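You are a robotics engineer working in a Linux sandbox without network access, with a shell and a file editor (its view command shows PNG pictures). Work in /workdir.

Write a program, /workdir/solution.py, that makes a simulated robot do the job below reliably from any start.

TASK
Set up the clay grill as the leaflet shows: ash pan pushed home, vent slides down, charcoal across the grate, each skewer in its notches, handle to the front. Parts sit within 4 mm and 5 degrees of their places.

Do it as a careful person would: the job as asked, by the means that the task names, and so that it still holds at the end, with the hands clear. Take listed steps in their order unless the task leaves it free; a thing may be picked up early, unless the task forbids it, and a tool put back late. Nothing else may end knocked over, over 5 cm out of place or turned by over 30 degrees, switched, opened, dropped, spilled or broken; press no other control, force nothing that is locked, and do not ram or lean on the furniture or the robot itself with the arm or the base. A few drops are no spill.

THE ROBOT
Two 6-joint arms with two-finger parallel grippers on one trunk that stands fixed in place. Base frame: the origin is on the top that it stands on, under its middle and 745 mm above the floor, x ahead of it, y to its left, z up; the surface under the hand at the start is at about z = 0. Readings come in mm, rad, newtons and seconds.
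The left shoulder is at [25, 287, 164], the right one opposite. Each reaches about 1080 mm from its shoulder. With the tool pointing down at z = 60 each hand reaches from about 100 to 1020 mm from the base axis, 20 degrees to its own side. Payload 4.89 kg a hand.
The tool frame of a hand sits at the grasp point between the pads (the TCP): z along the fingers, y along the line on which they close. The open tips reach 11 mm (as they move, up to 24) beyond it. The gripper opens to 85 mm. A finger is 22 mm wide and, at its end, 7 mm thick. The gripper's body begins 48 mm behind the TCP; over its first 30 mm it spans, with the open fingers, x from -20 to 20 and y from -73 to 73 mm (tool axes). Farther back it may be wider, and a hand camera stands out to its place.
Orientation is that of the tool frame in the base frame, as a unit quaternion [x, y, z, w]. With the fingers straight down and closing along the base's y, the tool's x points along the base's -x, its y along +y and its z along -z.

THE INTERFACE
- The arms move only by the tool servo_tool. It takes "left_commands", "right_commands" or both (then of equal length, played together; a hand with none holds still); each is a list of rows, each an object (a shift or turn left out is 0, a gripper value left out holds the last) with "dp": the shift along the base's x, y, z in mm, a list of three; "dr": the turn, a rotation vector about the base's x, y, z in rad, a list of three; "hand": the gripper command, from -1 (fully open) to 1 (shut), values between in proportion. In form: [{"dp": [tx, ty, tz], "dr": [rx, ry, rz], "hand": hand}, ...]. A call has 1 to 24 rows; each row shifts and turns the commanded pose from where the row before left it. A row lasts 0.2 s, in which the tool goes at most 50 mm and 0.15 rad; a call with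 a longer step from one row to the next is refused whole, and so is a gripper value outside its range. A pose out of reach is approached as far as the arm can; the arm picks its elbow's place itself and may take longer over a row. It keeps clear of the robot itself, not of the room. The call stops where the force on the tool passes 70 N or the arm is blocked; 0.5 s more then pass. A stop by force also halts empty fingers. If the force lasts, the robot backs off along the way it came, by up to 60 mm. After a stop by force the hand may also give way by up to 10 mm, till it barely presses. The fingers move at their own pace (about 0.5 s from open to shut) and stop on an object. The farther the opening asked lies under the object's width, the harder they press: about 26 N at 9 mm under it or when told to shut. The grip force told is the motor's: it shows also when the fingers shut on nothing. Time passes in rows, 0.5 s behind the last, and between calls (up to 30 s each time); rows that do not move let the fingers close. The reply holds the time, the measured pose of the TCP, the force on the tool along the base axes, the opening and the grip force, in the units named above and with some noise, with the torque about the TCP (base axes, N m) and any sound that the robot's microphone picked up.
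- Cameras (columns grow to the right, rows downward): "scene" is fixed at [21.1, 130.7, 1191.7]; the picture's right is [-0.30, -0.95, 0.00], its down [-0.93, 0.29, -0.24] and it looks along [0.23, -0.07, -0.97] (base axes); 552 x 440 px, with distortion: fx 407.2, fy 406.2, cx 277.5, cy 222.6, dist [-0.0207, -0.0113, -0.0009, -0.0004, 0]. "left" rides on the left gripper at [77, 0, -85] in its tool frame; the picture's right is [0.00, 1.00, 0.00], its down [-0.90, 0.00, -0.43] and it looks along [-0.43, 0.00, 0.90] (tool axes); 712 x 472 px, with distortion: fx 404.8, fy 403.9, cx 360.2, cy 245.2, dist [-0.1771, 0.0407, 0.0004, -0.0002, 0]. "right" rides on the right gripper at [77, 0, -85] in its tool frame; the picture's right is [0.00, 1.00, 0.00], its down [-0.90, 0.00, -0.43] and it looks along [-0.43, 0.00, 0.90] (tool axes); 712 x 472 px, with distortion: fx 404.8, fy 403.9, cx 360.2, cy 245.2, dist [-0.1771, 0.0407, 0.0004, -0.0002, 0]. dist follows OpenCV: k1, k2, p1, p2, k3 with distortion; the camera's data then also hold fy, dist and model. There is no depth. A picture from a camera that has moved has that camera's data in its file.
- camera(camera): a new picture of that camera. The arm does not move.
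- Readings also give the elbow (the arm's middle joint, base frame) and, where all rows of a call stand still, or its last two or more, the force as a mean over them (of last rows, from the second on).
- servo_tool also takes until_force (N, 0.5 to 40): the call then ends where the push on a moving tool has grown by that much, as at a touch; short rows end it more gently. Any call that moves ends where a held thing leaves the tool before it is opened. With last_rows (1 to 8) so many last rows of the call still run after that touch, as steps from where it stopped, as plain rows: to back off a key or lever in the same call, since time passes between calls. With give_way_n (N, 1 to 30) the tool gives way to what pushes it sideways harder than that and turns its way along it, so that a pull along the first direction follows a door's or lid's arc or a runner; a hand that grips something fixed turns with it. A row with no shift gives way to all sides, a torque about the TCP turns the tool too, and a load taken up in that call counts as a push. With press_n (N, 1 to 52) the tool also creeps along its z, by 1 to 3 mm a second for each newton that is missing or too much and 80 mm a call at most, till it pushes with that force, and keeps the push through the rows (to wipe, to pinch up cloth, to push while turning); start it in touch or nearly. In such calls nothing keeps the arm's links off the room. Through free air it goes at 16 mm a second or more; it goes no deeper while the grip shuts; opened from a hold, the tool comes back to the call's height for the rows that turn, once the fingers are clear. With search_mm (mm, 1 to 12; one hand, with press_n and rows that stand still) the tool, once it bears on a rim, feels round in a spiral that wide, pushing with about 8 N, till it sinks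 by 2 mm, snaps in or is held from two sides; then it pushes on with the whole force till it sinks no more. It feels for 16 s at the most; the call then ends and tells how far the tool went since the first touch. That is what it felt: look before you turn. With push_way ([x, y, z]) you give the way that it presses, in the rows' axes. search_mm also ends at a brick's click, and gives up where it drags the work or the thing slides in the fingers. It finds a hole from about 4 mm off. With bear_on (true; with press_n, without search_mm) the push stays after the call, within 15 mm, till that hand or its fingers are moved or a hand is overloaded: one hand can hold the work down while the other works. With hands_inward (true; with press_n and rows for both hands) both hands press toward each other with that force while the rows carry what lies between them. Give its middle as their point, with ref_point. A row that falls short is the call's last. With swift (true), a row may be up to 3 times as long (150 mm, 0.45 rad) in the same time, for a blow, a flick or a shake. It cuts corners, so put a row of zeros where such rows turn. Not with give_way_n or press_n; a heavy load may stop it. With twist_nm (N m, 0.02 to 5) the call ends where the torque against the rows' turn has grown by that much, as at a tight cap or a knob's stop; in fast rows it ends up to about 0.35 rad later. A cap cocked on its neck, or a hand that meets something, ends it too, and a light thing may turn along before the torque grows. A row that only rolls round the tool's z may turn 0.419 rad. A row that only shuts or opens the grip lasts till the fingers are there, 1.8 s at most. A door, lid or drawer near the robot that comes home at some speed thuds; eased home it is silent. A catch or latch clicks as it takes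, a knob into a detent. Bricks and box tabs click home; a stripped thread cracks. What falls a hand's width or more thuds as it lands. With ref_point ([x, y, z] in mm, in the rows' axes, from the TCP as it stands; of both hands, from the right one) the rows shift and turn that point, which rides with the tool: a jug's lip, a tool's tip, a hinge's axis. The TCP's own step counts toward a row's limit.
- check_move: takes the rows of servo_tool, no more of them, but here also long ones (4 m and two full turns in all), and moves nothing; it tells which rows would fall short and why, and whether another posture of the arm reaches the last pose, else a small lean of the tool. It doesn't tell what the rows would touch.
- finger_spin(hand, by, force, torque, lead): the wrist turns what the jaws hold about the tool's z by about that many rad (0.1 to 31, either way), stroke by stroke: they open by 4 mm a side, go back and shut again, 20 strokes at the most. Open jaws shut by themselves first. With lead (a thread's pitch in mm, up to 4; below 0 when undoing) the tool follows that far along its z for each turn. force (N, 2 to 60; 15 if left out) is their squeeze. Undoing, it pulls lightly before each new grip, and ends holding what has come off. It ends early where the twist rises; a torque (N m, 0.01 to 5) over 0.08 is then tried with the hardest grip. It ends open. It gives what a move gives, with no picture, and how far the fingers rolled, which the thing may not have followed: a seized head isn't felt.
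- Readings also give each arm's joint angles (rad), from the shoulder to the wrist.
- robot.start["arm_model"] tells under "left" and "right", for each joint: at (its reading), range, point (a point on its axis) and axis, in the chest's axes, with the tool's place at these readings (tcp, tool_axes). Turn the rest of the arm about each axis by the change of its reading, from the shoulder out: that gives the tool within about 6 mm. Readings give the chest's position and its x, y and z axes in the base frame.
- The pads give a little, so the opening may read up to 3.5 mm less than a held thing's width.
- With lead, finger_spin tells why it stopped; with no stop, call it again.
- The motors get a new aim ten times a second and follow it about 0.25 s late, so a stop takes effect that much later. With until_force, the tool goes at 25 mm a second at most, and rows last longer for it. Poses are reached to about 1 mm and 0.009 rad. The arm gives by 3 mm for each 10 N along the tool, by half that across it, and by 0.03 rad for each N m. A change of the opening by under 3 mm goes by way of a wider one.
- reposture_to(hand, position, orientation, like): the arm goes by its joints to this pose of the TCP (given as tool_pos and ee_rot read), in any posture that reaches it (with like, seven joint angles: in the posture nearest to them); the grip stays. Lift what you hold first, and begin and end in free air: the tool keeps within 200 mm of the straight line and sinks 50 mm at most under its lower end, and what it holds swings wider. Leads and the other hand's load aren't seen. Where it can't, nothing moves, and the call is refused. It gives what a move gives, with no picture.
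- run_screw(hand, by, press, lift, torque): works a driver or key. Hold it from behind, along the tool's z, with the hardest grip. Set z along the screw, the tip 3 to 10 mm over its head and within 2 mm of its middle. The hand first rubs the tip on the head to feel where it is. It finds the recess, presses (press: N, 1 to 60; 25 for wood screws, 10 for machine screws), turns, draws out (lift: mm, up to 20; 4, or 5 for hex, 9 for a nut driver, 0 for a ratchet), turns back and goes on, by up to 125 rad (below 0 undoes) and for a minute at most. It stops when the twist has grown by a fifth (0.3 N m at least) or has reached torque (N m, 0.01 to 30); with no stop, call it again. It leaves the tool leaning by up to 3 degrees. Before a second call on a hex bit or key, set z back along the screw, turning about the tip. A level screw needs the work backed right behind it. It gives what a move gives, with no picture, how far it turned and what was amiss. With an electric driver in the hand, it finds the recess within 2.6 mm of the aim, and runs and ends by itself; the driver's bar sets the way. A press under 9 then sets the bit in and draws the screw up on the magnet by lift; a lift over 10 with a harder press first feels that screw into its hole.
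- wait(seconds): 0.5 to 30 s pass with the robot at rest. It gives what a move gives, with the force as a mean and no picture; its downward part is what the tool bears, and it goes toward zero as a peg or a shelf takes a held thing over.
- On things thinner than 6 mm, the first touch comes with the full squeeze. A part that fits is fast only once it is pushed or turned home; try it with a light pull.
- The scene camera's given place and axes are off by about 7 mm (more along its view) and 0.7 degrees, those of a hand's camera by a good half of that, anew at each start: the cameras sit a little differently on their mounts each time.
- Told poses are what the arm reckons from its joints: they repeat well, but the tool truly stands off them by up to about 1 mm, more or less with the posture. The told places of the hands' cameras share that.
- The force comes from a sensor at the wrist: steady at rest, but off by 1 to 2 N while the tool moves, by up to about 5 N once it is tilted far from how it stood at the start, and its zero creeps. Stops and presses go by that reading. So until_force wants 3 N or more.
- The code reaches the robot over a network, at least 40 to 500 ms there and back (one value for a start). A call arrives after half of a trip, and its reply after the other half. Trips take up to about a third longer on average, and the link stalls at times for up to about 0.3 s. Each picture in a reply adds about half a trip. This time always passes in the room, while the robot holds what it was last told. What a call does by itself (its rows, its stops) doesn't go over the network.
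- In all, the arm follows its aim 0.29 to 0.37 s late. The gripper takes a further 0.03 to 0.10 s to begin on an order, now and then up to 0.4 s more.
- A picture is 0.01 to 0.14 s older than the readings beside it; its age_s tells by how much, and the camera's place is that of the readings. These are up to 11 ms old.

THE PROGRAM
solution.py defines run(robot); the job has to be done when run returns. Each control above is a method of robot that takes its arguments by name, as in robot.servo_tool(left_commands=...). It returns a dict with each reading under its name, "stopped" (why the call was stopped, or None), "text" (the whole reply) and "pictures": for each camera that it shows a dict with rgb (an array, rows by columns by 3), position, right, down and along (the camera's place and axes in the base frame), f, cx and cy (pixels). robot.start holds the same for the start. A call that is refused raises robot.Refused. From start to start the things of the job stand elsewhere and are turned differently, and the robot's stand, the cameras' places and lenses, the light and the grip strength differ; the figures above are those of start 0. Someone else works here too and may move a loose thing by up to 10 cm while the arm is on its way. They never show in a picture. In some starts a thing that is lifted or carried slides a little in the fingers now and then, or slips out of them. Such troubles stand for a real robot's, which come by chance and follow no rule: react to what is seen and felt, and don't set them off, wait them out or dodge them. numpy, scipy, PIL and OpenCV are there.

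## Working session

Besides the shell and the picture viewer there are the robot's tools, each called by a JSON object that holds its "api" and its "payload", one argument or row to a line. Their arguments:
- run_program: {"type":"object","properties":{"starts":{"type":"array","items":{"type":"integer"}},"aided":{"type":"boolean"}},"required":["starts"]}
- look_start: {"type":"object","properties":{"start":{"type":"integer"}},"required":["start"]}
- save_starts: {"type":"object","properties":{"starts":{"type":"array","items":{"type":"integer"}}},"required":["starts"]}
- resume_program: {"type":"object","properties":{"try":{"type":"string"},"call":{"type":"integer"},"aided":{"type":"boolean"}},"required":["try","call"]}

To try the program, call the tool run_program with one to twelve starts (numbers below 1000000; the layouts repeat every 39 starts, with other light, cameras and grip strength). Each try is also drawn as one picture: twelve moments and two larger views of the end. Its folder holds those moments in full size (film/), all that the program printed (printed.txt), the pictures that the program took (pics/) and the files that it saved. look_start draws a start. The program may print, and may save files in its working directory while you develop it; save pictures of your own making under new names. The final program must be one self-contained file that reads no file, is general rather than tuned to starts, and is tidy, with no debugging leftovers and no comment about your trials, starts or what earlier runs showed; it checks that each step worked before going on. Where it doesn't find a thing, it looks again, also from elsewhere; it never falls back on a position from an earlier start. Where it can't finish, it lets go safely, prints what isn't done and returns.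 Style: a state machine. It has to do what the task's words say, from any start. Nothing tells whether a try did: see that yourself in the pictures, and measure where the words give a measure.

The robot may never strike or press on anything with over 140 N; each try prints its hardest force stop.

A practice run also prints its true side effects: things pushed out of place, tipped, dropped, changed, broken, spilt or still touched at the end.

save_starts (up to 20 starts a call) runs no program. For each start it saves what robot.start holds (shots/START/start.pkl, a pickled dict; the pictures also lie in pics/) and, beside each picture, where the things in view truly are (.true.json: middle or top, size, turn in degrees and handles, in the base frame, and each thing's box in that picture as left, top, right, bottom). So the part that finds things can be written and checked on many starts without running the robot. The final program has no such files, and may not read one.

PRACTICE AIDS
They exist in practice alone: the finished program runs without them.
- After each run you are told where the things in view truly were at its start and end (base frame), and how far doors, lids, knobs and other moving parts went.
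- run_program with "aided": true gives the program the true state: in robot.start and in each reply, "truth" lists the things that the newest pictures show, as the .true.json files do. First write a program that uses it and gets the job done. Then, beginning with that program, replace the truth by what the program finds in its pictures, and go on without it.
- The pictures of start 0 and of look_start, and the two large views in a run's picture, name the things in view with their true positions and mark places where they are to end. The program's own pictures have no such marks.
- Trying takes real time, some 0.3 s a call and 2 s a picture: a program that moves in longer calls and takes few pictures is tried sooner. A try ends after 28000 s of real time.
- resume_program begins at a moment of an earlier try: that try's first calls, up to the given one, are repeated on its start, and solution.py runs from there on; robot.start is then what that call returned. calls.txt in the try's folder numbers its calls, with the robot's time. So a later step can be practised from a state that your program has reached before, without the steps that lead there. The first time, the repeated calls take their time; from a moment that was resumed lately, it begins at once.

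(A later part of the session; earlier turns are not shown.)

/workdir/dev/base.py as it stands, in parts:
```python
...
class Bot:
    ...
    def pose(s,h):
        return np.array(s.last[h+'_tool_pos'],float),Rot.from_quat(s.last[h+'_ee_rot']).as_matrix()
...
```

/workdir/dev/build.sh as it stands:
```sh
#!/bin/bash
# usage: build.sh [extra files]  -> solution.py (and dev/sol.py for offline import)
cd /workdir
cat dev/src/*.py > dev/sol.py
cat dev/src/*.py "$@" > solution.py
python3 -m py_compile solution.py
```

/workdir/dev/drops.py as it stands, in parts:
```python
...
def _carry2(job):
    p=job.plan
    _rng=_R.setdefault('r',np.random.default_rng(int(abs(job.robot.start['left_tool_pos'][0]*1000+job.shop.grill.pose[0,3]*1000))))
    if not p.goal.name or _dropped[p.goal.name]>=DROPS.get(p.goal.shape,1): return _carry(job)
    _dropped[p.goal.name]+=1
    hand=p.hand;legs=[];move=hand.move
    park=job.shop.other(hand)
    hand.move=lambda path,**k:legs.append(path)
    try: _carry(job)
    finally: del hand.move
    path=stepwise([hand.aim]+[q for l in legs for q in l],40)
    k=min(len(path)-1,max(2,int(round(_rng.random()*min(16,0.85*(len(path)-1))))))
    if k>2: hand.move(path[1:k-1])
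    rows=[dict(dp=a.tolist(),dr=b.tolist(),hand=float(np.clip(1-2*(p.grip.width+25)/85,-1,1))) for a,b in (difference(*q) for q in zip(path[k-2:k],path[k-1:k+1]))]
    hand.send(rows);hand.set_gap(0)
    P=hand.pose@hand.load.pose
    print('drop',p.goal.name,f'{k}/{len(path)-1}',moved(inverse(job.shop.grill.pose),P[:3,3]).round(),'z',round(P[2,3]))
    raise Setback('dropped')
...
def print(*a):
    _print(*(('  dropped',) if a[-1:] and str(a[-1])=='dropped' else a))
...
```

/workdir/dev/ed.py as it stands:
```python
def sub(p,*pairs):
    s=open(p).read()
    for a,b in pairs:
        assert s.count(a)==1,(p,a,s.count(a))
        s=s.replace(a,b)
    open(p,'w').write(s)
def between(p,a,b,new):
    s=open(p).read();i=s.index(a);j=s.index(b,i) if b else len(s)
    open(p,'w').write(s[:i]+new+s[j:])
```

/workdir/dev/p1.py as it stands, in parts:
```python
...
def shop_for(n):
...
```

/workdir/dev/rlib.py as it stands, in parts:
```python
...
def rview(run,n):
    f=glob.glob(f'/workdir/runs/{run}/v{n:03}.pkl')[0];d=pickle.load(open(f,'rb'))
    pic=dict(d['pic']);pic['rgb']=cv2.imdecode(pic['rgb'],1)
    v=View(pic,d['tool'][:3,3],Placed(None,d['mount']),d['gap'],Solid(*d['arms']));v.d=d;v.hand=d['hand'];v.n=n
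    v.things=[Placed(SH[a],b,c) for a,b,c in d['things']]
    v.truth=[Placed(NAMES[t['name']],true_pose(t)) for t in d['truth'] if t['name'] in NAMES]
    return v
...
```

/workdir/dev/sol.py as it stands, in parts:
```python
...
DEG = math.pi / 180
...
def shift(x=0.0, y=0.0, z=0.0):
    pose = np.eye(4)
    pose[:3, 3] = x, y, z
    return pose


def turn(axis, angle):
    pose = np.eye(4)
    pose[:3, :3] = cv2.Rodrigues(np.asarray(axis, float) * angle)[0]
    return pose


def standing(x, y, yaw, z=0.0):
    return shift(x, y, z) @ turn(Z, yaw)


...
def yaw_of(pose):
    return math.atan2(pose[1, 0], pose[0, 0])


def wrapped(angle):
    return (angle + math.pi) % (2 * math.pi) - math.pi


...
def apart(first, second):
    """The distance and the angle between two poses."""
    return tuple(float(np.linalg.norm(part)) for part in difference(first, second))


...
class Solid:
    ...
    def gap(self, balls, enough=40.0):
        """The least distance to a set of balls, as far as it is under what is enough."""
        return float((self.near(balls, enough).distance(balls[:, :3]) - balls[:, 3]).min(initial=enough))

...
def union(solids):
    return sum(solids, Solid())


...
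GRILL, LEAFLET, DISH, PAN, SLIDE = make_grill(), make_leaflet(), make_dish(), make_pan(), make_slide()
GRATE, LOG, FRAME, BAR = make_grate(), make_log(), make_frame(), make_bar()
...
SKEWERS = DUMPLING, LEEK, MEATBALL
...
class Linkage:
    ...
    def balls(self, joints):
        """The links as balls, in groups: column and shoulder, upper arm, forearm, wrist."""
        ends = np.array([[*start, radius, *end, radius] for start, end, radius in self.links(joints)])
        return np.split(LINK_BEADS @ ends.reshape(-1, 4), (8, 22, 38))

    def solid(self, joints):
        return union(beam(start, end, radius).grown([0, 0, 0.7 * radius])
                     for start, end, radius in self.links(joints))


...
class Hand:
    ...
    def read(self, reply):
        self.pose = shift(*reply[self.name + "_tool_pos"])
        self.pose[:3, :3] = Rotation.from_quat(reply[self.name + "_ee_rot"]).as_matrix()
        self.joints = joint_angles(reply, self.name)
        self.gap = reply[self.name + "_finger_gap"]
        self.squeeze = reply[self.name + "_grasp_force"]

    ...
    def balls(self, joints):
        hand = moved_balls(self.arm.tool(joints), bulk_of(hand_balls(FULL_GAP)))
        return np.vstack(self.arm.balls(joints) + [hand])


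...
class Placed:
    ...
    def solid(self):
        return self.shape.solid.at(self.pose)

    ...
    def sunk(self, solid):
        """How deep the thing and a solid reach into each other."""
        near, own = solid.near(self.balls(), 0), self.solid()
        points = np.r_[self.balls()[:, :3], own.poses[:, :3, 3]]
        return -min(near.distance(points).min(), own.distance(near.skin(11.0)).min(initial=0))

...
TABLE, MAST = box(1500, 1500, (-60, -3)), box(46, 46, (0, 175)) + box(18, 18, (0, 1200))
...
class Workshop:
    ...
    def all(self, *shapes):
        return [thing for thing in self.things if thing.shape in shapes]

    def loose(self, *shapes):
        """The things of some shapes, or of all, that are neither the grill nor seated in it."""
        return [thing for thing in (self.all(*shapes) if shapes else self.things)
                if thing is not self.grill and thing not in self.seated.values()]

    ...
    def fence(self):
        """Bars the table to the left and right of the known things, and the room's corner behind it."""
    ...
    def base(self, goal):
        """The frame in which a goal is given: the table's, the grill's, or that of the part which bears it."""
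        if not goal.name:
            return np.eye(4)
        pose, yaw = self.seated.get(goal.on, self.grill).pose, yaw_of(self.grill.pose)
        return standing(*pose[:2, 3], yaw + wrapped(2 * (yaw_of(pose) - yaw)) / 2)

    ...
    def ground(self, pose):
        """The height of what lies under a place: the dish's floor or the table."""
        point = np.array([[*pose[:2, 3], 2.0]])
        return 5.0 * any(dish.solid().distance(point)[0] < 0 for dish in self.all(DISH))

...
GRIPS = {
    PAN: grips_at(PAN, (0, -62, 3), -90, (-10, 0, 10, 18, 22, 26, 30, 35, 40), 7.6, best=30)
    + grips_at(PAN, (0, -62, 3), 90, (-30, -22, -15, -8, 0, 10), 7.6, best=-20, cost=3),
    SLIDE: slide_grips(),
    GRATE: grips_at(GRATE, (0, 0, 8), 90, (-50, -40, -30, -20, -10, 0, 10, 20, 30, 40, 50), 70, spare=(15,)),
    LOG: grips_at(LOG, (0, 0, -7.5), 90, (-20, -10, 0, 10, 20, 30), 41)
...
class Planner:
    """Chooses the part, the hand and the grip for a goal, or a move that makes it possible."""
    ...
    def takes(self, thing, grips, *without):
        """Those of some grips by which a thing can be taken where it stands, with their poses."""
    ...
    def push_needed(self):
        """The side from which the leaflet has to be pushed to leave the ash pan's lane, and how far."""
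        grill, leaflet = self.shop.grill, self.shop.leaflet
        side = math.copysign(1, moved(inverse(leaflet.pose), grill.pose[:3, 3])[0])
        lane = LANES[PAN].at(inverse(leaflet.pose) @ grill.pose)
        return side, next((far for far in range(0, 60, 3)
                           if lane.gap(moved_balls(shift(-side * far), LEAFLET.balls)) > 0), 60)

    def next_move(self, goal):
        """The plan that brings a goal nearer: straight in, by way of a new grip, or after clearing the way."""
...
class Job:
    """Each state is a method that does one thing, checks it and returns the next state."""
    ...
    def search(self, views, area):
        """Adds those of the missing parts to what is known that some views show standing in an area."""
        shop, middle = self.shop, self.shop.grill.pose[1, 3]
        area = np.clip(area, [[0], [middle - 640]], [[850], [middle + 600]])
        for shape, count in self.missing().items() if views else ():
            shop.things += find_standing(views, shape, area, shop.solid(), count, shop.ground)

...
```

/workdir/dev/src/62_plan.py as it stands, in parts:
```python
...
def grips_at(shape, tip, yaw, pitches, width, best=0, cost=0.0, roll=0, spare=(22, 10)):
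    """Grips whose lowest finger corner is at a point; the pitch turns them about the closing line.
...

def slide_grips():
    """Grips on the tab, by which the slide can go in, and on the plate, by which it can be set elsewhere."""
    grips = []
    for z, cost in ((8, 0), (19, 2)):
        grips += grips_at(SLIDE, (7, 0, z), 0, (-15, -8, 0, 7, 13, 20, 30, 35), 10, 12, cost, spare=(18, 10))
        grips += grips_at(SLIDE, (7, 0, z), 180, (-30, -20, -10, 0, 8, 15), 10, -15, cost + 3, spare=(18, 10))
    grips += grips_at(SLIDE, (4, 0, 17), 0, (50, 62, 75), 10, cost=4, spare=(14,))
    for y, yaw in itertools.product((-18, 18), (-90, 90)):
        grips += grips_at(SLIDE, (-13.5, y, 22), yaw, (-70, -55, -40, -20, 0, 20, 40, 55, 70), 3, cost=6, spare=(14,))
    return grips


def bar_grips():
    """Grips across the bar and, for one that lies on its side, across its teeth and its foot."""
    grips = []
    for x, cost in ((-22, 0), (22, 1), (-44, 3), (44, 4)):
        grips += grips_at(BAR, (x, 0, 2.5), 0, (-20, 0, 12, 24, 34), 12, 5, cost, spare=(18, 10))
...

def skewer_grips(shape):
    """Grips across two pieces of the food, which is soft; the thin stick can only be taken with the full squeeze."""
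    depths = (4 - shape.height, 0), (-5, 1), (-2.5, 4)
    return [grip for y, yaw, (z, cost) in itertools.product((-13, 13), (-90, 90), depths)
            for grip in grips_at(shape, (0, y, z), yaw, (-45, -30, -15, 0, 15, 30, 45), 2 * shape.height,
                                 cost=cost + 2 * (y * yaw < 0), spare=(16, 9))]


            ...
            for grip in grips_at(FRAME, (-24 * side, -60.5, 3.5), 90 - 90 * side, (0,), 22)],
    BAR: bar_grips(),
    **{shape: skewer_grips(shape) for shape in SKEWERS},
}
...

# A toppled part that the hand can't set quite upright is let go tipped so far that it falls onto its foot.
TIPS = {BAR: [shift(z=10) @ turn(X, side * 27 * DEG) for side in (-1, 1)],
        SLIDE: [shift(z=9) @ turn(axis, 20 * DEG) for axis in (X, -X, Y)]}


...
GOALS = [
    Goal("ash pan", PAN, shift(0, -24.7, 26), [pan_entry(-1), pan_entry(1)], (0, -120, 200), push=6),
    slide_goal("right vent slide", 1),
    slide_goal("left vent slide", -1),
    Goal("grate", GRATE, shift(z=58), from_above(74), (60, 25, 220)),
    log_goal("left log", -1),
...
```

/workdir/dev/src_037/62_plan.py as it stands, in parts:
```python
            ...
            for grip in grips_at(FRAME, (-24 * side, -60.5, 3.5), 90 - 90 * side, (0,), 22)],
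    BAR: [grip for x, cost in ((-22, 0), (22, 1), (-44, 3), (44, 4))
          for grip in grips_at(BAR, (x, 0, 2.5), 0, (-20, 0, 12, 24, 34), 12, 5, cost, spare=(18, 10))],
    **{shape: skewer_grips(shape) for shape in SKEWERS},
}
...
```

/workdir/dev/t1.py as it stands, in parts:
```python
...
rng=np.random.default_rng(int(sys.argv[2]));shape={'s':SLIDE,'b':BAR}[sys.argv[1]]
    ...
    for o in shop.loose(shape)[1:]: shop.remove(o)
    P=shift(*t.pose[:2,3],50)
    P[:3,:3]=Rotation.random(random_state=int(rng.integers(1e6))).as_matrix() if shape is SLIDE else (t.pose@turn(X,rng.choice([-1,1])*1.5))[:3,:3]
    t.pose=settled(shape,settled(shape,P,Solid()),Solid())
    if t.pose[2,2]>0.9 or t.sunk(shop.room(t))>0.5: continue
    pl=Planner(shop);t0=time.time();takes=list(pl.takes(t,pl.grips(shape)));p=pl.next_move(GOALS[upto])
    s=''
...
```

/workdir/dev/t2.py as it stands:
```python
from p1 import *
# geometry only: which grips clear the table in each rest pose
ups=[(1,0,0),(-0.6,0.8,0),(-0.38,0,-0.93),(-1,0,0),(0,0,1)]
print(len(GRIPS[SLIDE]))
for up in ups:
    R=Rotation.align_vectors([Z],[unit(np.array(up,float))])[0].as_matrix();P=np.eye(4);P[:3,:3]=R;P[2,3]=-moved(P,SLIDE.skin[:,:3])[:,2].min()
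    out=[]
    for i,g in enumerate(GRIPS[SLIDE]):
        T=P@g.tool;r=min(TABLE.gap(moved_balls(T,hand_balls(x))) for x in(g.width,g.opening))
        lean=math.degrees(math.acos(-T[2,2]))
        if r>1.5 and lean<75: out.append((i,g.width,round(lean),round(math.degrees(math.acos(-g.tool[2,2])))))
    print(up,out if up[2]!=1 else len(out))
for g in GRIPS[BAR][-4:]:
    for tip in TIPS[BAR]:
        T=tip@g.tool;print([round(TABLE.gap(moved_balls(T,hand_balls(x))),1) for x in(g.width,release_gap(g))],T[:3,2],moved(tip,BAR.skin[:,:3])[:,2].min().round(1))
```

```bash
cd /workdir/dev; python3 - <<'E'
from ed import *
between('src/62_plan.py','def slide_grips(','def skewer_grips','''def slide_grips():
    """Grips on the tab, by which the slide can go in, and others, by which it can be set elsewhere or upright."""
    grips = []
    for z, cost in ((8, 0), (19, 2)):
        grips += grips_at(SLIDE, (7, 0, z), 0, (-15, -8, 0, 7, 13, 20, 30, 35), 10, 12, cost, spare=(18, 10))
        grips += grips_at(SLIDE, (7, 0, z), 180, (-30, -20, -10, 0, 8, 15), 10, -15, cost + 3, spare=(18, 10))
    for yaw, way in ((0, 1), (180, -1)):
        steep = way * np.array([45, 60, 75, 90])
        grips += grips_at(SLIDE, (4, 0, 14), yaw, steep, 10, cost=4, spare=(14,))
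        grips += grips_at(SLIDE, (-13.5, 0, 17), yaw, -steep, 50, cost=6, spare=(14,))
    for y, yaw in itertools.product((-18, 18), (-90, 90)):
        grips += grips_at(SLIDE, (-13.5, y, 22), yaw, (0, 20, -20, *steep, *-steep), 3, cost=6, spare=(14,))
    return grips


''')
sub('src/62_plan.py',('''    BAR: bar_grips(),
''','''    BAR: [grip for x, cost in ((-22, 0), (22, 1), (-44, 3), (44, 4))
          for grip in grips_at(BAR, (x, 0, 2.5), 0, (-20, 0, 12, 24, 34), 12, 5, cost, spare=(18, 10))],
'''),('''# A toppled part that the hand can't set quite upright is let go tipped so far that it falls onto its foot.
TIPS = {BAR: [shift(z=10) @ turn(X, side * 27 * DEG) for side in (-1, 1)],
        SLIDE: [shift(z=9) @ turn(axis, 20 * DEG) for axis in (X, -X, Y)]}
''','''# A toppled slide that the hand can't set quite upright is let go tipped, but so that it falls onto its foot.
TIPS = {SLIDE: [shift(z=7) @ turn(axis, 18 * DEG) for axis in (X, -X, Y, -Y)]}
'''))
E
./build.sh; export OMP_NUM_THREADS=1 OPENBLAS_NUM_THREADS=1; python3 t2.py 2>/dev/null| head -6 | cut -c1-420; python3 - <<'E'
from ed import *
sub('t1.py',('P=shift(*t.pose[:2,3],50)','f=rng.uniform(0,0.8);P=shift(*(t.pose[:2,3]*(1-f)+f*(G@GOALS[1].place)[:2,3]),50)'),('if t.pose[2,2]>0.9 or','if t.pose[2,2]>0.9 or t.pose[2,2]<-0.5 or'))
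E
timeout 500 python3 t1.py s 0 36 > o1.txt & timeout 500 python3 t1.py s 1 36 > o2.txt; wait; sort -k3 o1.txt o2.txt | sed 's/True, //; s/.lean pick.,//' 
```

```text
84
(1, 0, 0) [(10, 10, 55, 35), (11, 10, 55, 35), (12, 10, 60, 30), (13, 10, 60, 30), (14, 10, 70, 20), (15, 10, 70, 20), (34, 10, 55, 35), (35, 10, 55, 35), (36, 10, 60, 30), (37, 10, 60, 30), (38, 10, 70, 20), (39, 10, 70, 20), (48, 10, 45, 45), (49, 10, 30, 60), (50, 10, 15, 75), (51, 10, 0, 90), (56, 10, 45, 45), (57, 10, 30, 60), (58, 10, 15, 75), (59, 10, 0, 90)]
(-0.6, 0.8, 0) [(76, 3, 46, 60), (77, 3, 39, 75), (78, 3, 37, 90), (81, 3, 46, 60), (82, 3, 39, 75), (83, 3, 37, 90)]
(-0.38, 0, -0.93) []
(-1, 0, 0) [(52, 50, 45, 45), (53, 50, 30, 60), (54, 50, 15, 75), (55, 50, 0, 90), (60, 50, 45, 45), (61, 50, 30, 60), (62, 50, 15, 75), (63, 50, 0, 90)]
(0, 0, 1) 69
1 up [ 1.  0. -0.] 0  1
14 up [ 1.  0. -0.] 0  1
24 up [ 1.  0. -0.] 0  1
29 up [ 1.  0. -0.] 2 (None, 18, 10,  0, 'put', 72, 'tip', 18) 4
26 up [ 1. -0.  0.] 0  1
15 up [ 1. -0.  0.] 6 (None, 16, 10,  15, 'put', 57, 'tip', 18) 4
16 up [ 1. -0. -0.] 0  1
17 up [ 1. -0. -0.] 0  1
3 up [ 1. -0. -0.] 0  1
32 up [ 1. -0. -0.] 0  1
34 up [ 1. -0. -0.] 0  1
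29 up [ 1. -0. -0.] 10 ('right vent slide', 10, 10,  70, 'put', 20, 'tip', 0) 0
16 up [ 1. -0. -0.] 10 ('right vent slide', 14, 10,  30, 'put', 60, 'tip', 0) 0
27 up [ 1. -0. -0.] 10 ('right vent slide', 15, 10,  30, 'put', 60, 'tip', 0) 0
14 up [ 1. -0. -0.] 10 ('right vent slide', 8, 10,  60, 'put', 30, 'tip', 0) 0
15 up [ 1. -0. -0.] 12 ('right vent slide', 16, 10,  45, 'put', 45, 'tip', 0) 0
30 up [-0.6  0.8  0. ] 0  1
10 up [-0.6  0.8  0. ] 3 (None, 21, 3,  37, 'put', 72, 'tip', 18) 9
26 up [-0.6  0.8  0. ] 6 (None, 16, 3,  46, 'put', 62, 'tip', 18) 2
9 up [-0.6  0.8  0. ] 6 (None, 16, 3,  46, 'put', 62, 'tip', 18) 2
16 up [-0.6  0.8  0. ] 6 (None, 17, 3,  39, 'put', 57, 'tip', 18) 2
10 up [-0.6  0.8 -0. ] 0  1
12 up [-0.6  0.8 -0. ] 0  1
4 up [-0.6  0.8 -0. ] 0  1
35 up [-0.6  0.8 -0. ] 10 (None, 16, 3,  46, 'put', 42, 'tip', 18) 2
26 up [-0.6  0.8 -0. ] 6 (None, 16, 3,  46, 'put', 42, 'tip', 18) 2
13 up [-0.6 -0.8  0. ] 0  1
22 up [-0.6 -0.8  0. ] 0  1
35 up [-0.6 -0.8  0. ] 0 (False, None, 5, 41,  0, 'put', 0, 'tip', 0) 2
34 up [-0.6 -0.8  0. ] 1 (None, 16, 3,  46, 'put', 42, 'tip', 18) 1
38 up [-0.6 -0.8  0. ] 5 (None, 21, 3,  37, 'put', 72, 'tip', 18) 5
10 up [-0.6 -0.8  0. ] 6 (None, 16, 3,  46, 'put', 42, 'tip', 18) 2
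2 up [-0.6 -0.8 -0. ] 0  1
32 up [-0.6 -0.8 -0. ] 0  1
17 up [-0.6 -0.8 -0. ] 6 (None, 18, 3,  39, 'put', 57, 'tip', 18) 2
2 up [-0.6 -0.8 -0. ] 8 (None, 17, 3,  46, 'put', 42, 'tip', 18) 2
24 up [-0.6 -0.8 -0. ] 8 (None, 17, 3,  46, 'put', 42, 'tip', 18) 2
25 up [-0.6 -0.8 -0. ] 9 (None, 19, 3,  39, 'put', 57, 'tip', 18) 2
15 up [-1. -0.  0.] 10 (None, 17, 50,  15, 'put', 57, 'tip', 18) 2
34 up [-1. -0.  0.] 4 (None, 18, 50,  15, 'put', 57, 'tip', 18) 2
10 up [-1. -0. -0.] 0  1
32 up [1. 0. 0.] 0  1
34 up [1. 0. 0.] 2 (None, 18, 10,  0, 'put', 72, 'tip', 18) 2
3 up [1. 0. 0.] 4 ('right vent slide', 15, 10,  15, 'put', 75, 'tip', 0) 0
```

```bash
cd /workdir/dev; export OMP_NUM_THREADS=1 OPENBLAS_NUM_THREADS=1; sed 's/;p=pl.next_move(GOALS\[upto\])/;p=None\n    if takes: continue\n    print(moved(inverse(G),mid(t)).round(),"gap",round(shop.grill.solid().gap(t.balls(),200)),"free",len(list(pl.takes(t,pl.grips(shape),*shop.loose()))),"nogrill",len(list(pl.takes(t,pl.grips(shape),*shop.things))),end=" ")/; s/^from collections.*/from h3 import mid/' t1.py > t3.py; python3 t3.py s 0 36 > o1.txt & python3 t3.py s 1 36 > o2.txt; wait; cat o1.txt o2.txt
```

```text
[ 171. -172.   13.] gap 95 free 0 nogrill 10 12 up [-0.6  0.8 -0. ] 0  0
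[159. -28.  15.] gap 9 free 0 nogrill 32 24 up [ 1.  0. -0.] 0  0
[191. -66.  13.] gap 47 free 0 nogrill 12 10 up [-0.6  0.8 -0. ] 0  0
[123. -82.  15.] gap 5 free 0 nogrill 36 3 up [ 1. -0. -0.] 0  0
[163. -65.  15.] gap 10 free 0 nogrill 16 10 up [-1. -0. -0.] 0  0
[167. -61.  15.] gap 18 free 0 nogrill 30 14 up [ 1.  0. -0.] 0  0
[168. -84.  13.] gap 27 free 0 nogrill 10 32 up [-0.6 -0.8 -0. ] 0  0
[184. -57.  15.] gap 32 free 0 nogrill 21 32 up [1. 0. 0.] 0  0
[195. -82.  13.] gap 53 free 0 nogrill 11 2 up [-0.6 -0.8 -0. ] 0  0
[ 162. -117.   13.] gap 35 free 0 nogrill 0 30 up [-0.6  0.8  0. ] 0  0
[ 145. -139.   13.] gap 59 free 0 nogrill 12 22 up [-0.6 -0.8  0. ] 0  0
[ 170. -100.   13.] gap 31 free 8 nogrill 12 35 up [-0.6 -0.8  0. ] 0  0
[170. -66.  15.] gap 24 free 0 nogrill 36 1 up [ 1.  0. -0.] 0  0
[175. -79.  13.] gap 33 free 0 nogrill 12 4 up [-0.6  0.8 -0. ] 0  0
[ 143. -112.   15.] gap 28 free 0 nogrill 34 16 up [ 1. -0. -0.] 0  0
[162. -26.  15.] gap 10 free 0 nogrill 32 17 up [ 1. -0. -0.] 0  0
[143. -65.  13.] gap 1 free 0 nogrill 12 13 up [-0.6 -0.8  0. ] 0  0
[141. -48.  15.] gap 6 free 0 nogrill 32 26 up [ 1. -0.  0.] 0  0
[150. -28.  15.] gap 5 free 0 nogrill 34 34 up [ 1. -0. -0.] 0  0
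[181. -42.  15.] gap 28 free 0 nogrill 28 32 up [ 1. -0. -0.] 0  0
```

```bash
cd /workdir/dev; for f in w1 w2 w6 sim; do echo "== $f"; head -c 1100 $f.py; done; grep -h "MOVED approach" ../runs/0[23]*/log.txt | cut -c10-90 | head -50 | awk '{print $2,$3}' | sort | uniq -c
```

```text
== w1
"""offline replay of verify: flaw measure with and without anchoring"""
from rlib import *
import os
def anchor(shop,views,sp):
    crown=shop.seated.get('rim frame',shop.grill);solid=shop.solid(crown)
    for v in views:
        c=Placed(crown.shape,crown.pose)
        f=locate([v],c,solid,sp)
        if f.share>SURE: v.tool=crown.pose@inverse(c.pose)@v.tool
R=[]
for run in sys.argv[2:]:
    st={int(f[-7:-4]):pickle.load(open(f,'rb'))['state'] for f in sorted(glob.glob(f'../runs/{run}/v*.pkl'))}
    for n in st:
        if st[n]=='verify' and st.get(n-1)!='verify':
            row=[]
            for sp in (None,):
                V=[rview(run,k) for k in (n,n+1) if st.get(k)=='verify'];v=V[0]
                shop=Workshop.__new__(Workshop);shop.things=v.things;shop.grill=v.things[0];shop.seated={k:v.things[i] for k,i in v.d['seated'].items()}
                goal=next(g for g in GOALS if g.name not in shop.seated);thing=v.things[-1]
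                if thing.shape is not goal.shape: break
                goal=goal._replace(place=inverse(shop.base(goal))@thing.pose)
                gf== w2
import pickle,numpy as np
np.set_printoptions(precision=2,suppress=True,linewidth=170)
R=pickle.load(open('w1a.pkl','rb'))+pickle.load(open('w1b.pkl','rb'))
for key in ('pan','slide','grate','log','frame','bar','skewer'):
    A=np.array([r[3] for r in R if key in r[2]]);print(key,len(A))
    for k in range(A.shape[1]): print('   share min/mean',A[:,k,0].min().round(2),A[:,k,0].mean().round(2),'xy mean/max',A[:,k,1].mean().round(2),A[:,k,1].max().round(2),'z min/mean/max',np.array([A[:,k,2].min(),A[:,k,2].mean(),A[:,k,2].max()]),'ang',A[:,k,3].mean().round(2),A[:,k,3].max().round(2))
for r in R:
    if (np.abs(r[3][:,1:])>[2.3,2.3,3]).any() or (r[3][:,0]<0.62).any(): print(r[:3],r[3].ravel())
== w6
from rlib import *
ims=[]
for a in sys.argv[1:]:
    run,n=a.split(':');v=rview(run,int(n));t=[t for t in v.things if t.held][0];solid=union(x.solid() for x in v.things if not x.held and x.shape is not DISH)
    b=t.pose.copy();print(a,[ (x['tilt'],x['centre']) for x in v.d['truth'] if x['name']=='vent slide'])
    for tip in range(-12,13,2):
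        c=Placed(t.shape,b@shift(0,0,40)@turn(Y,tip*DEG)@shift(0,0,-40),True)
        s=locate([v],c,solid,np.array([1.5,0.6,1.5,0.2*DEG,0.05*DEG,0.4*DEG]))
        P=v.tool@c.pose;print('  ',tip,np.array(s).round(2),round(s.balance(),1),np.r_[difference(b,c.pose)[0]],'tilt',round(math.degrees(math.acos(P[2,2])),1))
    ims.append(overlay(v,[t],2.5,(220,90,500,300)))
montage(ims,2)
== sim
"""planning-level simulation: python3 sim.py [-v] N.."""
import sol
from p1 import *
class Fake:
    class Refused(Exception): pass
    def __init__(s,start):
        s.start=start;s.K={h:Linkage(start,h) for h in('left','right')};s.rows=0
        s.P={h:Hand(s,h).pose for h in s.K};s.gap={h:85.0 for h in s.K};s.J={h:joint_angles(start,h) for h in s.K}
    def reply(s,stop=None):
        r={'stopped':stop,'text':''}
        for h in s.K:
            r[h+'_tool_pos']=s.P[h][:3,3];r[h+'_ee_rot']=Rotation.from_matrix(s.P[h][:3,:3]).as_quat();r[h+'_finger_gap']=s.gap[h]
            r[h+'_joint angles']=np.insert(s.J[h],2,0);r[h+'_wrist_force']=[0,0,0];r[h+'_grasp_force']=20
        return r
    def wait(s,**k): return s.reply()
    def check_move(s,**k): return s.reply()
    def servo_tool(s,left_commands=None,right_commands=None,**k):
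        h='left' if left_commands else 'right'
        for row in left_commands or right_commands:
            s.rows+=1
            if 'hand' in row:
                g=42.5*(1-row['hand']);s.gap[h]=g if g>0.5 or not s.job.plan else s.job.plan.grip.width
       2 ash pan
      2 charcoal log
      1 dumpling skewer
      1 fire grate
      1 vent slide
```

```bash
cd /workdir/dev; cat > mv.py <<'E'
from rlib import *
import re,os
for f in sorted(glob.glob('../runs/0[23]*/log.txt')):
    L=open(f).read().split('\n');run=f.split('/')[2]
    for i,l in enumerate(L):
        if 'not where it was seen' in l:
            pl=[x for x in L[:i] if 'PLAN' in x][-1]
            if any('drop' in x for x in L[max(0,i-25):i]): continue
            m=[re.search(r'v\[(\d+)',x) for x in L[i-4:i]];m=[x for x in m if x]
            if not m: continue
            n=int(m[0].group(1));
            if not os.path.exists(f'../runs/{run}/v{n:03}.pkl'): continue
            name=re.search(r'the (.*) is not where',l).group(1);old=np.array(re.search(r'at \[(.*?)\]',pl).group(1).split(),float)
            v=rview(run,n+1);known=v.things
            new=[t for t in v.truth if t.shape.name==name and not any(k.shape is t.shape and apart(k.pose,t.pose)[0]<8 for k in known)]
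            if not new: continue
            t=min(new,key=lambda t:math.dist(t.pose[:2,3],old[:2]));b=[k for k in rview(run,n).things if k.shape is t.shape];b=min(b,key=lambda k:math.dist(k.pose[:3,3],old))
            others=[k for k in known if k.shape is not DISH and not k.held]
            g=min((k.solid().gap(t.balls(),200),k.shape.name) for k in others)
            print(run,name,'moved',round(math.dist(t.pose[:2,3],old[:2])),'yaw',round(wrapped(2*(yaw_of(t.pose)-yaw_of(b.pose)))/2/DEG),'gap',round(g[0]),g[1])
E
python3 mv.py 2>&1 | uniq | head -40
```

```text
026_start29 ash pan moved 56 yaw -11 gap -1 ash pan
026_start29 log moved 73 yaw -10 gap -10 log
026_start7 ash pan moved 64 yaw -1 gap -1 ash pan
031_start10 log moved 40 yaw 0 gap -10 log
031_start10 dumpling skewer moved 35 yaw 1 gap 10 dumpling skewer
031_start16 grate moved 70 yaw 0 gap 0 grate
032_start20 log moved 75 yaw 13 gap 25 log
033_start63 vent slide moved 81 yaw 6 gap 14 log
036_start47 vent slide moved 4 yaw -5 gap 18 meatball skewer
036_start47 vent slide moved 5 yaw -5 gap 18 meatball skewer
036_start47 vent slide moved 4 yaw -6 gap 18 meatball skewer
036_start47 vent slide moved 4 yaw -5 gap 18 meatball skewer
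036_start47 vent slide moved 5 yaw -6 gap 18 meatball skewer
036_start47 vent slide moved 5 yaw -5 gap 18 meatball skewer
036_start47 vent slide moved 5 yaw -6 gap 17 meatball skewer
036_start47 vent slide moved 4 yaw -5 gap 18 meatball skewer
036_start47 vent slide moved 4 yaw -5 gap 17 meatball skewer
036_start47 vent slide moved 4 yaw -5 gap 18 meatball skewer
036_start47 vent slide moved 5 yaw -5 gap 18 meatball skewer
036_start47 vent slide moved 5 yaw -6 gap 18 meatball skewer
036_start47 vent slide moved 4 yaw -6 gap 18 meatball skewer
036_start47 vent slide moved 5 yaw -6 gap 18 meatball skewer
036_start47 vent slide moved 5 yaw -6 gap 17 meatball skewer
036_start47 vent slide moved 5 yaw -6 gap 18 meatball skewer
036_start47 vent slide moved 5 yaw -5 gap 17 meatball skewer
036_start47 vent slide moved 4 yaw -5 gap 18 meatball skewer
036_start47 vent slide moved 5 yaw -6 gap 18 meatball skewer
036_start47 vent slide moved 5 yaw -5 gap 18 meatball skewer
036_start47 vent slide moved 4 yaw -6 gap 17 meatball skewer
036_start47 vent slide moved 5 yaw -5 gap 18 meatball skewer
036_start47 vent slide moved 5 yaw -6 gap 17 meatball skewer
036_start47 vent slide moved 5 yaw -6 gap 18 meatball skewer
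036_start47 vent slide moved 5 yaw -6 gap 17 meatball skewer
036_start47 vent slide moved 5 yaw -5 gap 18 meatball skewer
036_start47 vent slide moved 5 yaw -6 gap 18 meatball skewer
036_start47 vent slide moved 4 yaw -5 gap 18 meatball skewer
036_start47 vent slide moved 5 yaw -5 gap 18 meatball skewer
036_start47 vent slide moved 5 yaw -6 gap 18 meatball skewer
036_start47 vent slide moved 5 yaw -6 gap 17 meatball skewer
036_start47 vent slide moved 5 yaw -5 gap 18 meatball skewer
```

```bash
cd /workdir/dev; cat > mv2.py <<'E'
from p1 import *
seed=int(sys.argv[1]);rng=np.random.default_rng(seed);tot=bad=0
def solve(shop,goal):
    pl=Planner(shop)
    for k in range(5):
        p=pl.next_move(goal)
        if not p: return None
        p.thing.pose=shop.base(p.goal)@p.goal.place
        if p.goal.name: shop.seated[goal.name]=p.thing;return k
for n in range(seed%2,39,2):
    shop=shop_for(n);G=shop.grill.pose
    if n%19==0: pl=Planner(shop);s,far=pl.push_needed();shop.leaflet.pose=shop.leaflet.pose@shift(-s*(far+4))
    for goal in GOALS:
        L=shop.loose(goal.shape)
        if not L: continue
        t=L[0];old=t.pose
        if goal.shape is not PAN or 1:
          for _ in range(30):
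            a=rng.uniform(0,6.28);d=rng.uniform(35,100);P=shift(d*math.cos(a),d*math.sin(a))@old@turn(Z,rng.uniform(-.25,.25));t.pose=P
            S=shop.solid(t)+MAST+union(d.solid() for d in shop.all(DISH) if t.shape not in SKEWERS)
            if S.gap(t.balls())>10 and t.balls()[:,0].min()>60 and min(np.linalg.norm(t.balls()[:,:2]-h.arm.base[:2],axis=1).min() for h in shop.hands)>80: break
          else: t.pose=old
        P=t.pose;shop.fence()
        keep=[o for o in L[1:]]
        gaps=[round(x.solid().gap(t.balls(),200)) for x in (shop.grill,shop.leaflet)];far=round(min(math.dist(P[:2,3],h.arm.base[:2]) for h in shop.hands))
        # the moved one has to go in at some time: test it alone, the others staying as obstacles
        pl=Planner(shop);loose=shop.loose
        shop.loose=lambda *s:[x for x in loose(*s) if not(s and x in keep)]
        k=solve(shop,goal);del shop.loose;tot+=1
        if k is None:
            bad+=1;print(n,goal.name,'FAIL gaps',gaps,'from arm',far,P[:2,3].round(),round(yaw_of(P)/DEG),flush=True)
            t.pose=shop.base(goal)@goal.place;shop.seated[goal.name]=t
print('total',tot,'bad',bad)
E
export OMP_NUM_THREADS=1 OPENBLAS_NUM_THREADS=1; (python3 mv2.py 0 > o1.txt 2>&1 &  python3 mv2.py 1 > o2.txt 2>&1; wait); cat o1.txt o2.txt
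```

```text
14 ash pan FAIL gaps [116, 200] from arm 212 [ 161. -233.] -111
16 dumpling skewer FAIL gaps [153, 200] from arm 431 [ 487. -360.] -97
22 leek skewer FAIL gaps [200, 200] from arm 350 [ 406. -370.] 44
34 dumpling skewer FAIL gaps [200, 200] from arm 410 [ 404. -642.] -90
total 256 bad 4
7 left vent slide FAIL gaps [17, 200] from arm 516 [ 490. -135.] 70
23 leek skewer FAIL gaps [200, 200] from arm 303 [ 359. -473.] 38
25 front bar FAIL gaps [198, 200] from arm 641 [ 698. -362.] -30
35 leek skewer FAIL gaps [195, 200] from arm 335 [ 393. -382.] -12
total 242 bad 4
```

```bash
cd /workdir/dev; python3 - <<'E'
from ed import *
sub('mv2.py',("union(d.solid() for d in shop.all(DISH) if t.shape not in SKEWERS)\n            if S.gap(t.balls())>10","union(d.solid() for d in shop.all(DISH) if t.shape not in SKEWERS)\n            if t.shape in SKEWERS:\n                t.pose=P=standing(*P[:2,3],yaw_of(P),t.shape.height+shop.ground(P))\n                if t.sunk(union(d.solid() for d in shop.all(DISH)))>0.5: continue\n            if S.gap(t.balls())>8"),
("'from arm',far,","'from arm',far,sorted((round(o.solid().gap(t.balls())),o.shape.name) for o in shop.things if o is not t)[:3],'takes',len(list(pl.takes(t,pl.grips(t.shape)))),len(list(pl.takes(t,pl.grips(t.shape),*shop.loose(*GRIPS)))),"))
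E
export OMP_NUM_THREADS=1 OPENBLAS_NUM_THREADS=1; (python3 mv2.py 2 > o1.txt 2>&1 &  python3 mv2.py 3 > o2.txt 2>&1; wait); cat o1.txt o2.txt
```

```text
6 ash pan FAIL gaps [8, 200] from arm 409 [(8, 'grill'), (30, 'log'), (40, 'dish')] takes 4 4 [262. -64.] 92
14 ash pan FAIL gaps [107, 200] from arm 196 [(29, 'log'), (40, 'dish'), (40, 'dumpling skewer')] takes 0 0 [ 186. -269.] -96
18 leek skewer FAIL gaps [200, 200] from arm 344 [(6, 'dish'), (40, 'ash pan'), (40, 'dumpling skewer')] takes 0 0 [ 403. -442.] -108
22 ash pan FAIL gaps [121, 200] from arm 391 [(33, 'vent slide'), (40, 'dish'), (40, 'dumpling skewer')] takes 0 0 [146.  38.] -98
22 front bar FAIL gaps [200, 189] from arm 742 [(40, 'ash pan'), (40, 'dish'), (40, 'dumpling skewer')] takes 14 14 [ 773. -216.] 74
24 dumpling skewer FAIL gaps [200, 200] from arm 351 [(1, 'dish'), (13, 'leek skewer'), (40, 'ash pan')] takes 0 240 [ 399. -330.] -73
32 back bar FAIL gaps [24, -1] from arm 606 [(-1, 'leaflet'), (24, 'grill'), (40, 'ash pan')] takes 0 0 [560.  78.] -91
total 256 bad 7
31 meatball skewer FAIL gaps [87, 200] from arm 435 [(7, 'dish'), (40, 'ash pan'), (40, 'dumpling skewer')] takes 0 0 [ 441. -211.] -94
total 242 bad 1
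```

```bash
cd /workdir/dev; cat only.py; cat > slidetest.py <<'E'


DROPS={PAN:0,SLIDE:3}
GOALS[:]=GOALS[1:3]
Job.review=lambda job:job.finish
E
python3 - <<'E'
from ed import *
sub('drops.py',("if not p.goal.name or _dropped","if not p.goal.name or p.thing.pose[2,2]<0.7 or _dropped"))
E
cd ..; dev/build.sh dev/debug.py dev/drops.py dev/slidetest.py
```

```text
del GOALS[1:7]
```

{"api": "run_program", "payload": {
  "starts": [47,48,49,77,80],
  "aided": true
}}

```text
start 47: the program ran to its end; ended at 481 s after 187 calls; force stops 0; side effects: none; picture: runs/038_start47/film.png
truly, at the start (base frame, mm): clay grill middle [457.0, 32.0, 58.0], turned -91.0 degrees; ash pan middle [265.0, 53.0, 15.0], turned -101.0 degrees; fire grate middle [214.0, 296.0, 11.0], turned -110.0 degrees; charcoal log middle [235.0, -151.0, 18.0], turned 58.0 degrees; charcoal log middle [201.0, -307.0, 18.0], turned -84.0 degrees; charcoal log middle [323.0, -470.0, 18.0], turned 19.0 degrees; vent slide middle [337.0, -124.0, 22.0], turned -51.0 degrees; vent slide middle [417.0, -145.0, 22.0], turned -179.0 degrees; rim frame middle [442.0, 351.0, 13.0], turned -101.0 degrees; notched bar middle [563.0, 326.0, 8.0], turned -88.0 degrees; notched bar middle [645.0, -237.0, 8.0], turned 100.0 degrees; dumpling skewer middle [425.0, -305.0, 18.0], turned -91.0 degrees; leek skewer middle [424.0, -357.0, 16.0], turned -91.0 degrees; meatball skewer middle [426.0, -253.0, 18.0], turned -91.0 degrees; leaflet middle [692.0, 311.0, 133.0], turned -92.0 degrees; square dish middle [426.0, -305.0, 6.0], turned -91.0 degrees
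truly, at the end (base frame, mm): clay grill middle [457.0, 32.0, 58.0], turned -91.0 degrees; ash pan middle [265.0, 53.0, 15.0], turned -101.0 degrees; fire grate middle [214.0, 296.0, 11.0], turned -110.0 degrees; charcoal log middle [233.0, -152.0, 18.0], turned 56.0 degrees; charcoal log middle [201.0, -307.0, 18.0], turned -84.0 degrees; charcoal log middle [323.0, -470.0, 18.0], turned 19.0 degrees; vent slide middle [282.0, -84.0, 13.0], turned 82.0 degrees; vent slide middle [453.0, -109.0, 52.0], turned -92.0 degrees; rim frame middle [442.0, 351.0, 13.0], turned -101.0 degrees; notched bar middle [563.0, 326.0, 8.0], turned -88.0 degrees; notched bar middle [645.0, -237.0, 8.0], turned 100.0 degrees; dumpling skewer middle [425.0, -305.0, 18.0], turned -91.0 degrees; leek skewer middle [424.0, -357.0, 16.0], turned -91.0 degrees; meatball skewer middle [426.0, -253.0, 18.0], turned -91.0 degrees
Setback: the vent slide is not where it was seen
There is no way to bring the left vent slide to its place.
The grill is set up.
calls 187 pics 51 time 480.7 cpu 319.198933633

start 48: the program ran to its end; ended at 397 s after 207 calls; force stops 0; side effects: none; picture: runs/038_start48/film.png
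truly, at the start (base frame, mm): clay grill middle [463.0, -75.0, 58.0], turned -92.0 degrees; ash pan middle [251.0, -63.0, 15.0], turned -70.0 degrees; fire grate middle [205.0, 207.0, 11.0], turned -57.0 degrees; charcoal log middle [279.0, -266.0, 18.0], turned -20.0 degrees; charcoal log middle [156.0, -257.0, 18.0], turned -55.0 degrees; charcoal log middle [203.0, -402.0, 18.0], turned 54.0 degrees; vent slide middle [358.0, -268.0, 22.0], turned 3.0 degrees; vent slide middle [489.0, -246.0, 22.0], turned 77.0 degrees; rim frame middle [395.0, 208.0, 13.0], turned -89.0 degrees; notched bar middle [561.0, 137.0, 8.0], turned -89.0 degrees; notched bar middle [628.0, -211.0, 8.0], turned 78.0 degrees; dumpling skewer middle [427.0, -434.0, 18.0], turned -92.0 degrees; leek skewer middle [424.0, -486.0, 16.0], turned -92.0 degrees; meatball skewer middle [429.0, -382.0, 18.0], turned -92.0 degrees; leaflet middle [688.0, 147.0, 133.0], turned -89.0 degrees; square dish middle [428.0, -434.0, 6.0], turned -92.0 degrees
truly, at the end (base frame, mm): clay grill middle [463.0, -75.0, 58.0], turned -92.0 degrees; ash pan middle [251.0, -63.0, 15.0], turned -70.0 degrees; fire grate middle [205.0, 207.0, 11.0], turned -57.0 degrees; charcoal log middle [279.0, -266.0, 18.0], turned -20.0 degrees; charcoal log middle [156.0, -257.0, 18.0], turned -55.0 degrees; charcoal log middle [203.0, -402.0, 18.0], turned 54.0 degrees; vent slide middle [468.0, 66.0, 52.0], turned 88.0 degrees; vent slide middle [532.0, -227.0, 13.0], turned 149.0 degrees; rim frame middle [395.0, 208.0, 13.0], turned -89.0 degrees; notched bar middle [561.0, 137.0, 8.0], turned -89.0 degrees; notched bar middle [628.0, -211.0, 8.0], turned 78.0 degrees; dumpling skewer middle [427.0, -434.0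, 18.0], turned -92.0 degrees; leek skewer middle [424.0, -486.0, 16.0], turned -92.0 degrees; meatball skewer middle [429.0, -382.0, 18.0], turned -92.0 degrees; pine panel middle [450.0, 650.0, 78.0], turned -90.0 degrees; maple panel middle [487.0, 650.0, 78.0], turned -90.0 degrees
There is no way to bring the right vent slide to its place.
The grill is set up.
calls 207 pics 54 time 396.5 cpu 121.333567052

start 49: the program ran to its end; ended at 3004 s after 1525 calls; force stops 0; side effects: none; picture: runs/038_start49/film.png
truly, at the start (base frame, mm): clay grill middle [490.0, 5.0, 58.0], turned -97.0 degrees; ash pan middle [300.0, 60.0, 15.0], turned -93.0 degrees; fire grate middle [266.0, 280.0, 11.0], turned -77.0 degrees; charcoal log middle [265.0, -85.0, 18.0], turned -104.0 degrees; charcoal log middle [280.0, -167.0, 18.0], turned -80.0 degrees; vent slide middle [380.0, -184.0, 22.0], turned 174.0 degrees; vent slide middle [477.0, -177.0, 22.0], turned 76.0 degrees; rim frame middle [434.0, 347.0, 13.0], turned 90.0 degrees; notched bar middle [553.0, 322.0, 8.0], turned -99.0 degrees; notched bar middle [655.0, -338.0, 8.0], turned -61.0 degrees; dumpling skewer middle [444.0, -314.0, 18.0], turned -91.0 degrees; leek skewer middle [460.0, -447.0, 11.0], turned 113.0 degrees; meatball skewer middle [445.0, -262.0, 18.0], turned -91.0 degrees; leaflet middle [691.0, 273.0, 133.0], turned -90.0 degrees; square dish middle [446.0, -314.0, 6.0], turned -91.0 degrees
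truly, at the end (base frame, mm): clay grill middle [490.0, 5.0, 58.0], turned -97.0 degrees; ash pan middle [300.0, 60.0, 15.0], turned -93.0 degrees; fire grate middle [266.0, 280.0, 11.0], turned -77.0 degrees; charcoal log middle [265.0, -85.0, 18.0], turned -104.0 degrees; charcoal log middle [280.0, -167.0, 18.0], turned -80.0 degrees; charcoal log middle [260.0, -285.0, 18.0], turned -155.0 degrees; vent slide middle [380.0, -184.0, 22.0], turned 174.0 degrees; vent slide middle [510.0, -163.0, 16.0], turned -164.0 degrees; rim frame middle [434.0, 347.0, 13.0], turned 90.0 degrees; notched bar middle [553.0, 322.0, 8.0], turned -99.0 degrees; notched bar middle [655.0, -338.0, 8.0], turned -61.0 degrees; dumpling skewer middle [444.0, -314.0, 18.0], turned -91.0 degrees; leek skewer middle [460.0, -447.0, 11.0], turned 113.0 degrees; meatball skewer middle [445.0, -262.0, 18.0], turned -91.0 degrees
 seen
Setback: the vent slide is not where it was seen
Setback: the vent slide is not where it was seen
Setback: the vent slide is not where it was seen
Setback: the vent slide is not where it was seen
Setback: the vent slide is not where it was seen
Setback: the vent slide is not where it was seen
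Setback: the vent slide is not where it was seen
Setback: the vent slide is not where it was seen
Setback: the vent slide is not where it was seen
Setback: the vent slide is not where it was seen
Setback: the vent slide is not where it was seen
Setback: the vent slide is not where it was seen
Setback: the vent slide is not where it was seen
Setback: the vent slide is not where it was seen
Setback: the vent slide is not where it was seen
Setback: the vent slide is not where it was seen
Setback: the vent slide is not where it was seen
Setback: the vent slide is not where it was seen
Setback: the vent slide is not where it was seen
Setback: the vent slide is not where it was seen
Setback: the vent slide is not where it was seen
Setback: the vent slide is not where it was seen
Setback: the vent slide is not where it was seen
Setback: the vent slide is not where it was seen
Setback: the vent slide is not where it was seen
Setback: the vent slide is not where it was seen
Setback: the vent slide is not where it was seen
Setback: the vent slide is not where it was seen
Setback: the vent slide is not where it was seen
Setback: the vent slide is not where it was seen
Setback: the vent slide is not where it was seen
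Setback: the vent slide is not where it was seen
Setback: the vent slide is not where it was seen
Setback: the vent slide is not where it was seen
Setback: the vent slide is not where it was seen
Setback: the vent slide is not where it was seen
Setback: the vent slide is not where it was seen
Setback: the vent slide is not where it was seen
Setback: the vent slide is not where it was seen
Setback: the vent slide is not where it was seen
Setback: the vent slide is not where it was seen
Setback: the vent slide is not where it was seen
Setback: the vent slide is not where it was seen
Setback: the vent slide is not where it was seen
Setback: the vent slide is not where it was seen
Setback: the vent slide is not where it was seen
Setback: the vent slide is not where it was seen
Setback: the vent slide is not where it was seen
Setback: the vent slide is not where it was seen
Not done: right vent slide, left vent slide
calls 1525 pics 526 time 3003.5 cpu 455.98758665

start 77: the program ran to its end; ended at 291 s after 118 calls; force stops 0; side effects: none; picture: runs/038_start77/film.png
truly, at the start (base frame, mm): clay grill middle [470.0, -285.0, 58.0], turned 90.0 degrees; ash pan middle [266.0, -208.0, 15.0], turned -62.0 degrees; fire grate middle [188.0, 46.0, 11.0], turned -64.0 degrees; charcoal log middle [200.0, -682.0, 18.0], turned 64.0 degrees; charcoal log middle [292.0, -595.0, 18.0], turned -91.0 degrees; charcoal log middle [255.0, -497.0, 18.0], turned 21.0 degrees; vent slide middle [315.0, -383.0, 22.0], turned -104.0 degrees; vent slide middle [432.0, -480.0, 22.0], turned 96.0 degrees; rim frame middle [416.0, 70.0, 13.0], turned -103.0 degrees; notched bar middle [546.0, -10.0, 8.0], turned -87.0 degrees; notched bar middle [611.0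, -609.0, 8.0], turned 81.0 degrees; dumpling skewer middle [450.0, -604.0, 18.0], turned -88.0 degrees; leek skewer middle [425.0, -768.0, 11.0], turned -60.0 degrees; meatball skewer middle [448.0, -552.0, 18.0], turned -88.0 degrees; leaflet middle [690.0, 7.0, 133.0], turned -92.0 degrees; square dish middle [451.0, -604.0, 6.0], turned -88.0 degrees
truly, at the end (base frame, mm): clay grill middle [470.0, -285.0, 58.0], turned 90.0 degrees; ash pan middle [266.0, -208.0, 15.0], turned -62.0 degrees; fire grate middle [188.0, 46.0, 11.0], turned -64.0 degrees; charcoal log middle [200.0, -682.0, 18.0], turned 64.0 degrees; charcoal log middle [292.0, -595.0, 18.0], turned -91.0 degrees; charcoal log middle [255.0, -497.0, 18.0], turned 21.0 degrees; vent slide middle [356.0, -402.0, 13.0], turned 162.0 degrees; vent slide middle [470.0, -144.0, 52.0], turned 90.0 degrees; rim frame middle [416.0, 70.0, 13.0], turned -103.0 degrees; notched bar middle [546.0, -10.0, 8.0], turned -87.0 degrees; notched bar middle [611.0, -609.0, 8.0], turned 81.0 degrees; dumpling skewer middle [450.0, -604.0, 18.0], turned -88.0 degrees; leek skewer middle [425.0, -768.0, 11.0], turned -60.0 degrees; meatball skewer middle [448.0, -552.0, 18.0], turned -88.0 degrees; pine panel middle [406.0, 450.0, 78.0], turned -90.0 degrees; maple panel middle [355.0, 450.0, 78.0], turned -90.0 degrees
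There is no way to bring the left vent slide to its place.
The grill is set up.
calls 118 pics 34 time 291.3 cpu 214.383088506

start 80: the program ran to its end; ended at 4602 s after 1576 calls; force stops 0; side effects: none; picture: runs/038_start80/film.png
truly, at the start (base frame, mm): clay grill middle [466.0, 23.0, 58.0], turned -97.0 degrees; ash pan middle [278.0, 35.0, 15.0], turned -93.0 degrees; fire grate middle [253.0, 283.0, 11.0], turned -118.0 degrees; charcoal log middle [230.0, -139.0, 18.0], turned -177.0 degrees; charcoal log middle [148.0, -118.0, 18.0], turned -38.0 degrees; vent slide middle [343.0, -201.0, 22.0], turned -104.0 degrees; vent slide middle [447.0, -148.0, 22.0], turned 88.0 degrees; rim frame middle [437.0, 353.0, 13.0], turned -89.0 degrees; notched bar middle [561.0, 311.0, 8.0], turned -91.0 degrees; notched bar middle [645.0, -186.0, 8.0], turned -175.0 degrees; dumpling skewer middle [461.0, -336.0, 18.0], turned -102.0 degrees; leek skewer middle [463.0, -444.0, 12.0], turned 129.0 degrees; meatball skewer middle [472.0, -286.0, 18.0], turned -102.0 degrees; leaflet middle [694.0, 302.0, 133.0], turned -89.0 degrees; square dish middle [462.0, -337.0, 6.0], turned -102.0 degrees
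truly, at the end (base frame, mm): clay grill middle [466.0, 23.0, 58.0], turned -97.0 degrees; ash pan middle [278.0, 35.0, 15.0], turned -93.0 degrees; fire grate middle [253.0, 283.0, 11.0], turned -118.0 degrees; charcoal log middle [241.0, -413.0, 18.0], turned -29.0 degrees; charcoal log middle [230.0, -139.0, 18.0], turned -177.0 degrees; charcoal log middle [148.0, -118.0, 18.0], turned -38.0 degrees; vent slide middle [446.0, -9.0, 41.0], turned -152.0 degrees; vent slide middle [434.0, -135.0, 15.0], turned -162.0 degrees; rim frame middle [437.0, 353.0, 13.0], turned -89.0 degrees; notched bar middle [561.0, 311.0, 8.0], turned -91.0 degrees; notched bar middle [645.0, -186.0, 8.0], turned -175.0 degrees; dumpling skewer middle [461.0, -336.0, 18.0], turned -102.0 degrees; leek skewer middle [463.0, -444.0, 12.0], turned 129.0 degrees; meatball skewer middle [472.0, -286.0, 18.0], turned -102.0 degrees
There is no way to bring the right vent slide to its place.
Setback: the vent slide is not where it was seen
Setback: the vent slide is not where it was seen
Setback: the vent slide is not where it was seen
Setback: the vent slide is not where it was seen
Setback: the vent slide is not where it was seen
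Setback: the vent slide is not where it was seen
Setback: the vent slide is not where it was seen
Setback: the vent slide is not where it was seen
Setback: the vent slide is not where it was seen
Setback: the vent slide is not where it was seen
Setback: the vent slide is not where it was seen
Setback: the vent slide is not where it was seen
Setback: the vent slide is not where it was seen
Setback: the vent slide is not where it was seen
Setback: the vent slide is not where it was seen
Setback: the vent slide is not where it was seen
Setback: the vent slide is not where it was seen
Setback: the vent slide is not where it was seen
Setback: the vent slide is not where it was seen
Setback: the vent slide is not where it was seen
Setback: the vent slide is not where it was seen
Setback: the vent slide is not where it was seen
Setback: the vent slide is not where it was seen
Setback: the vent slide is not where it was seen
Setback: the vent slide is not where it was seen
Setback: the vent slide is not where it was seen
Setback: the vent slide is not where it was seen
Setback: the vent slide is not where it was seen
Setback: the vent slide is not where it was seen
Setback: the vent slide is not where it was seen
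Setback: the vent slide is not where it was seen
There is no way to bring the left vent slide to its place.
The grill is set up.
calls 1576 pics 637 time 4602.2 cpu 2508.43249959
```

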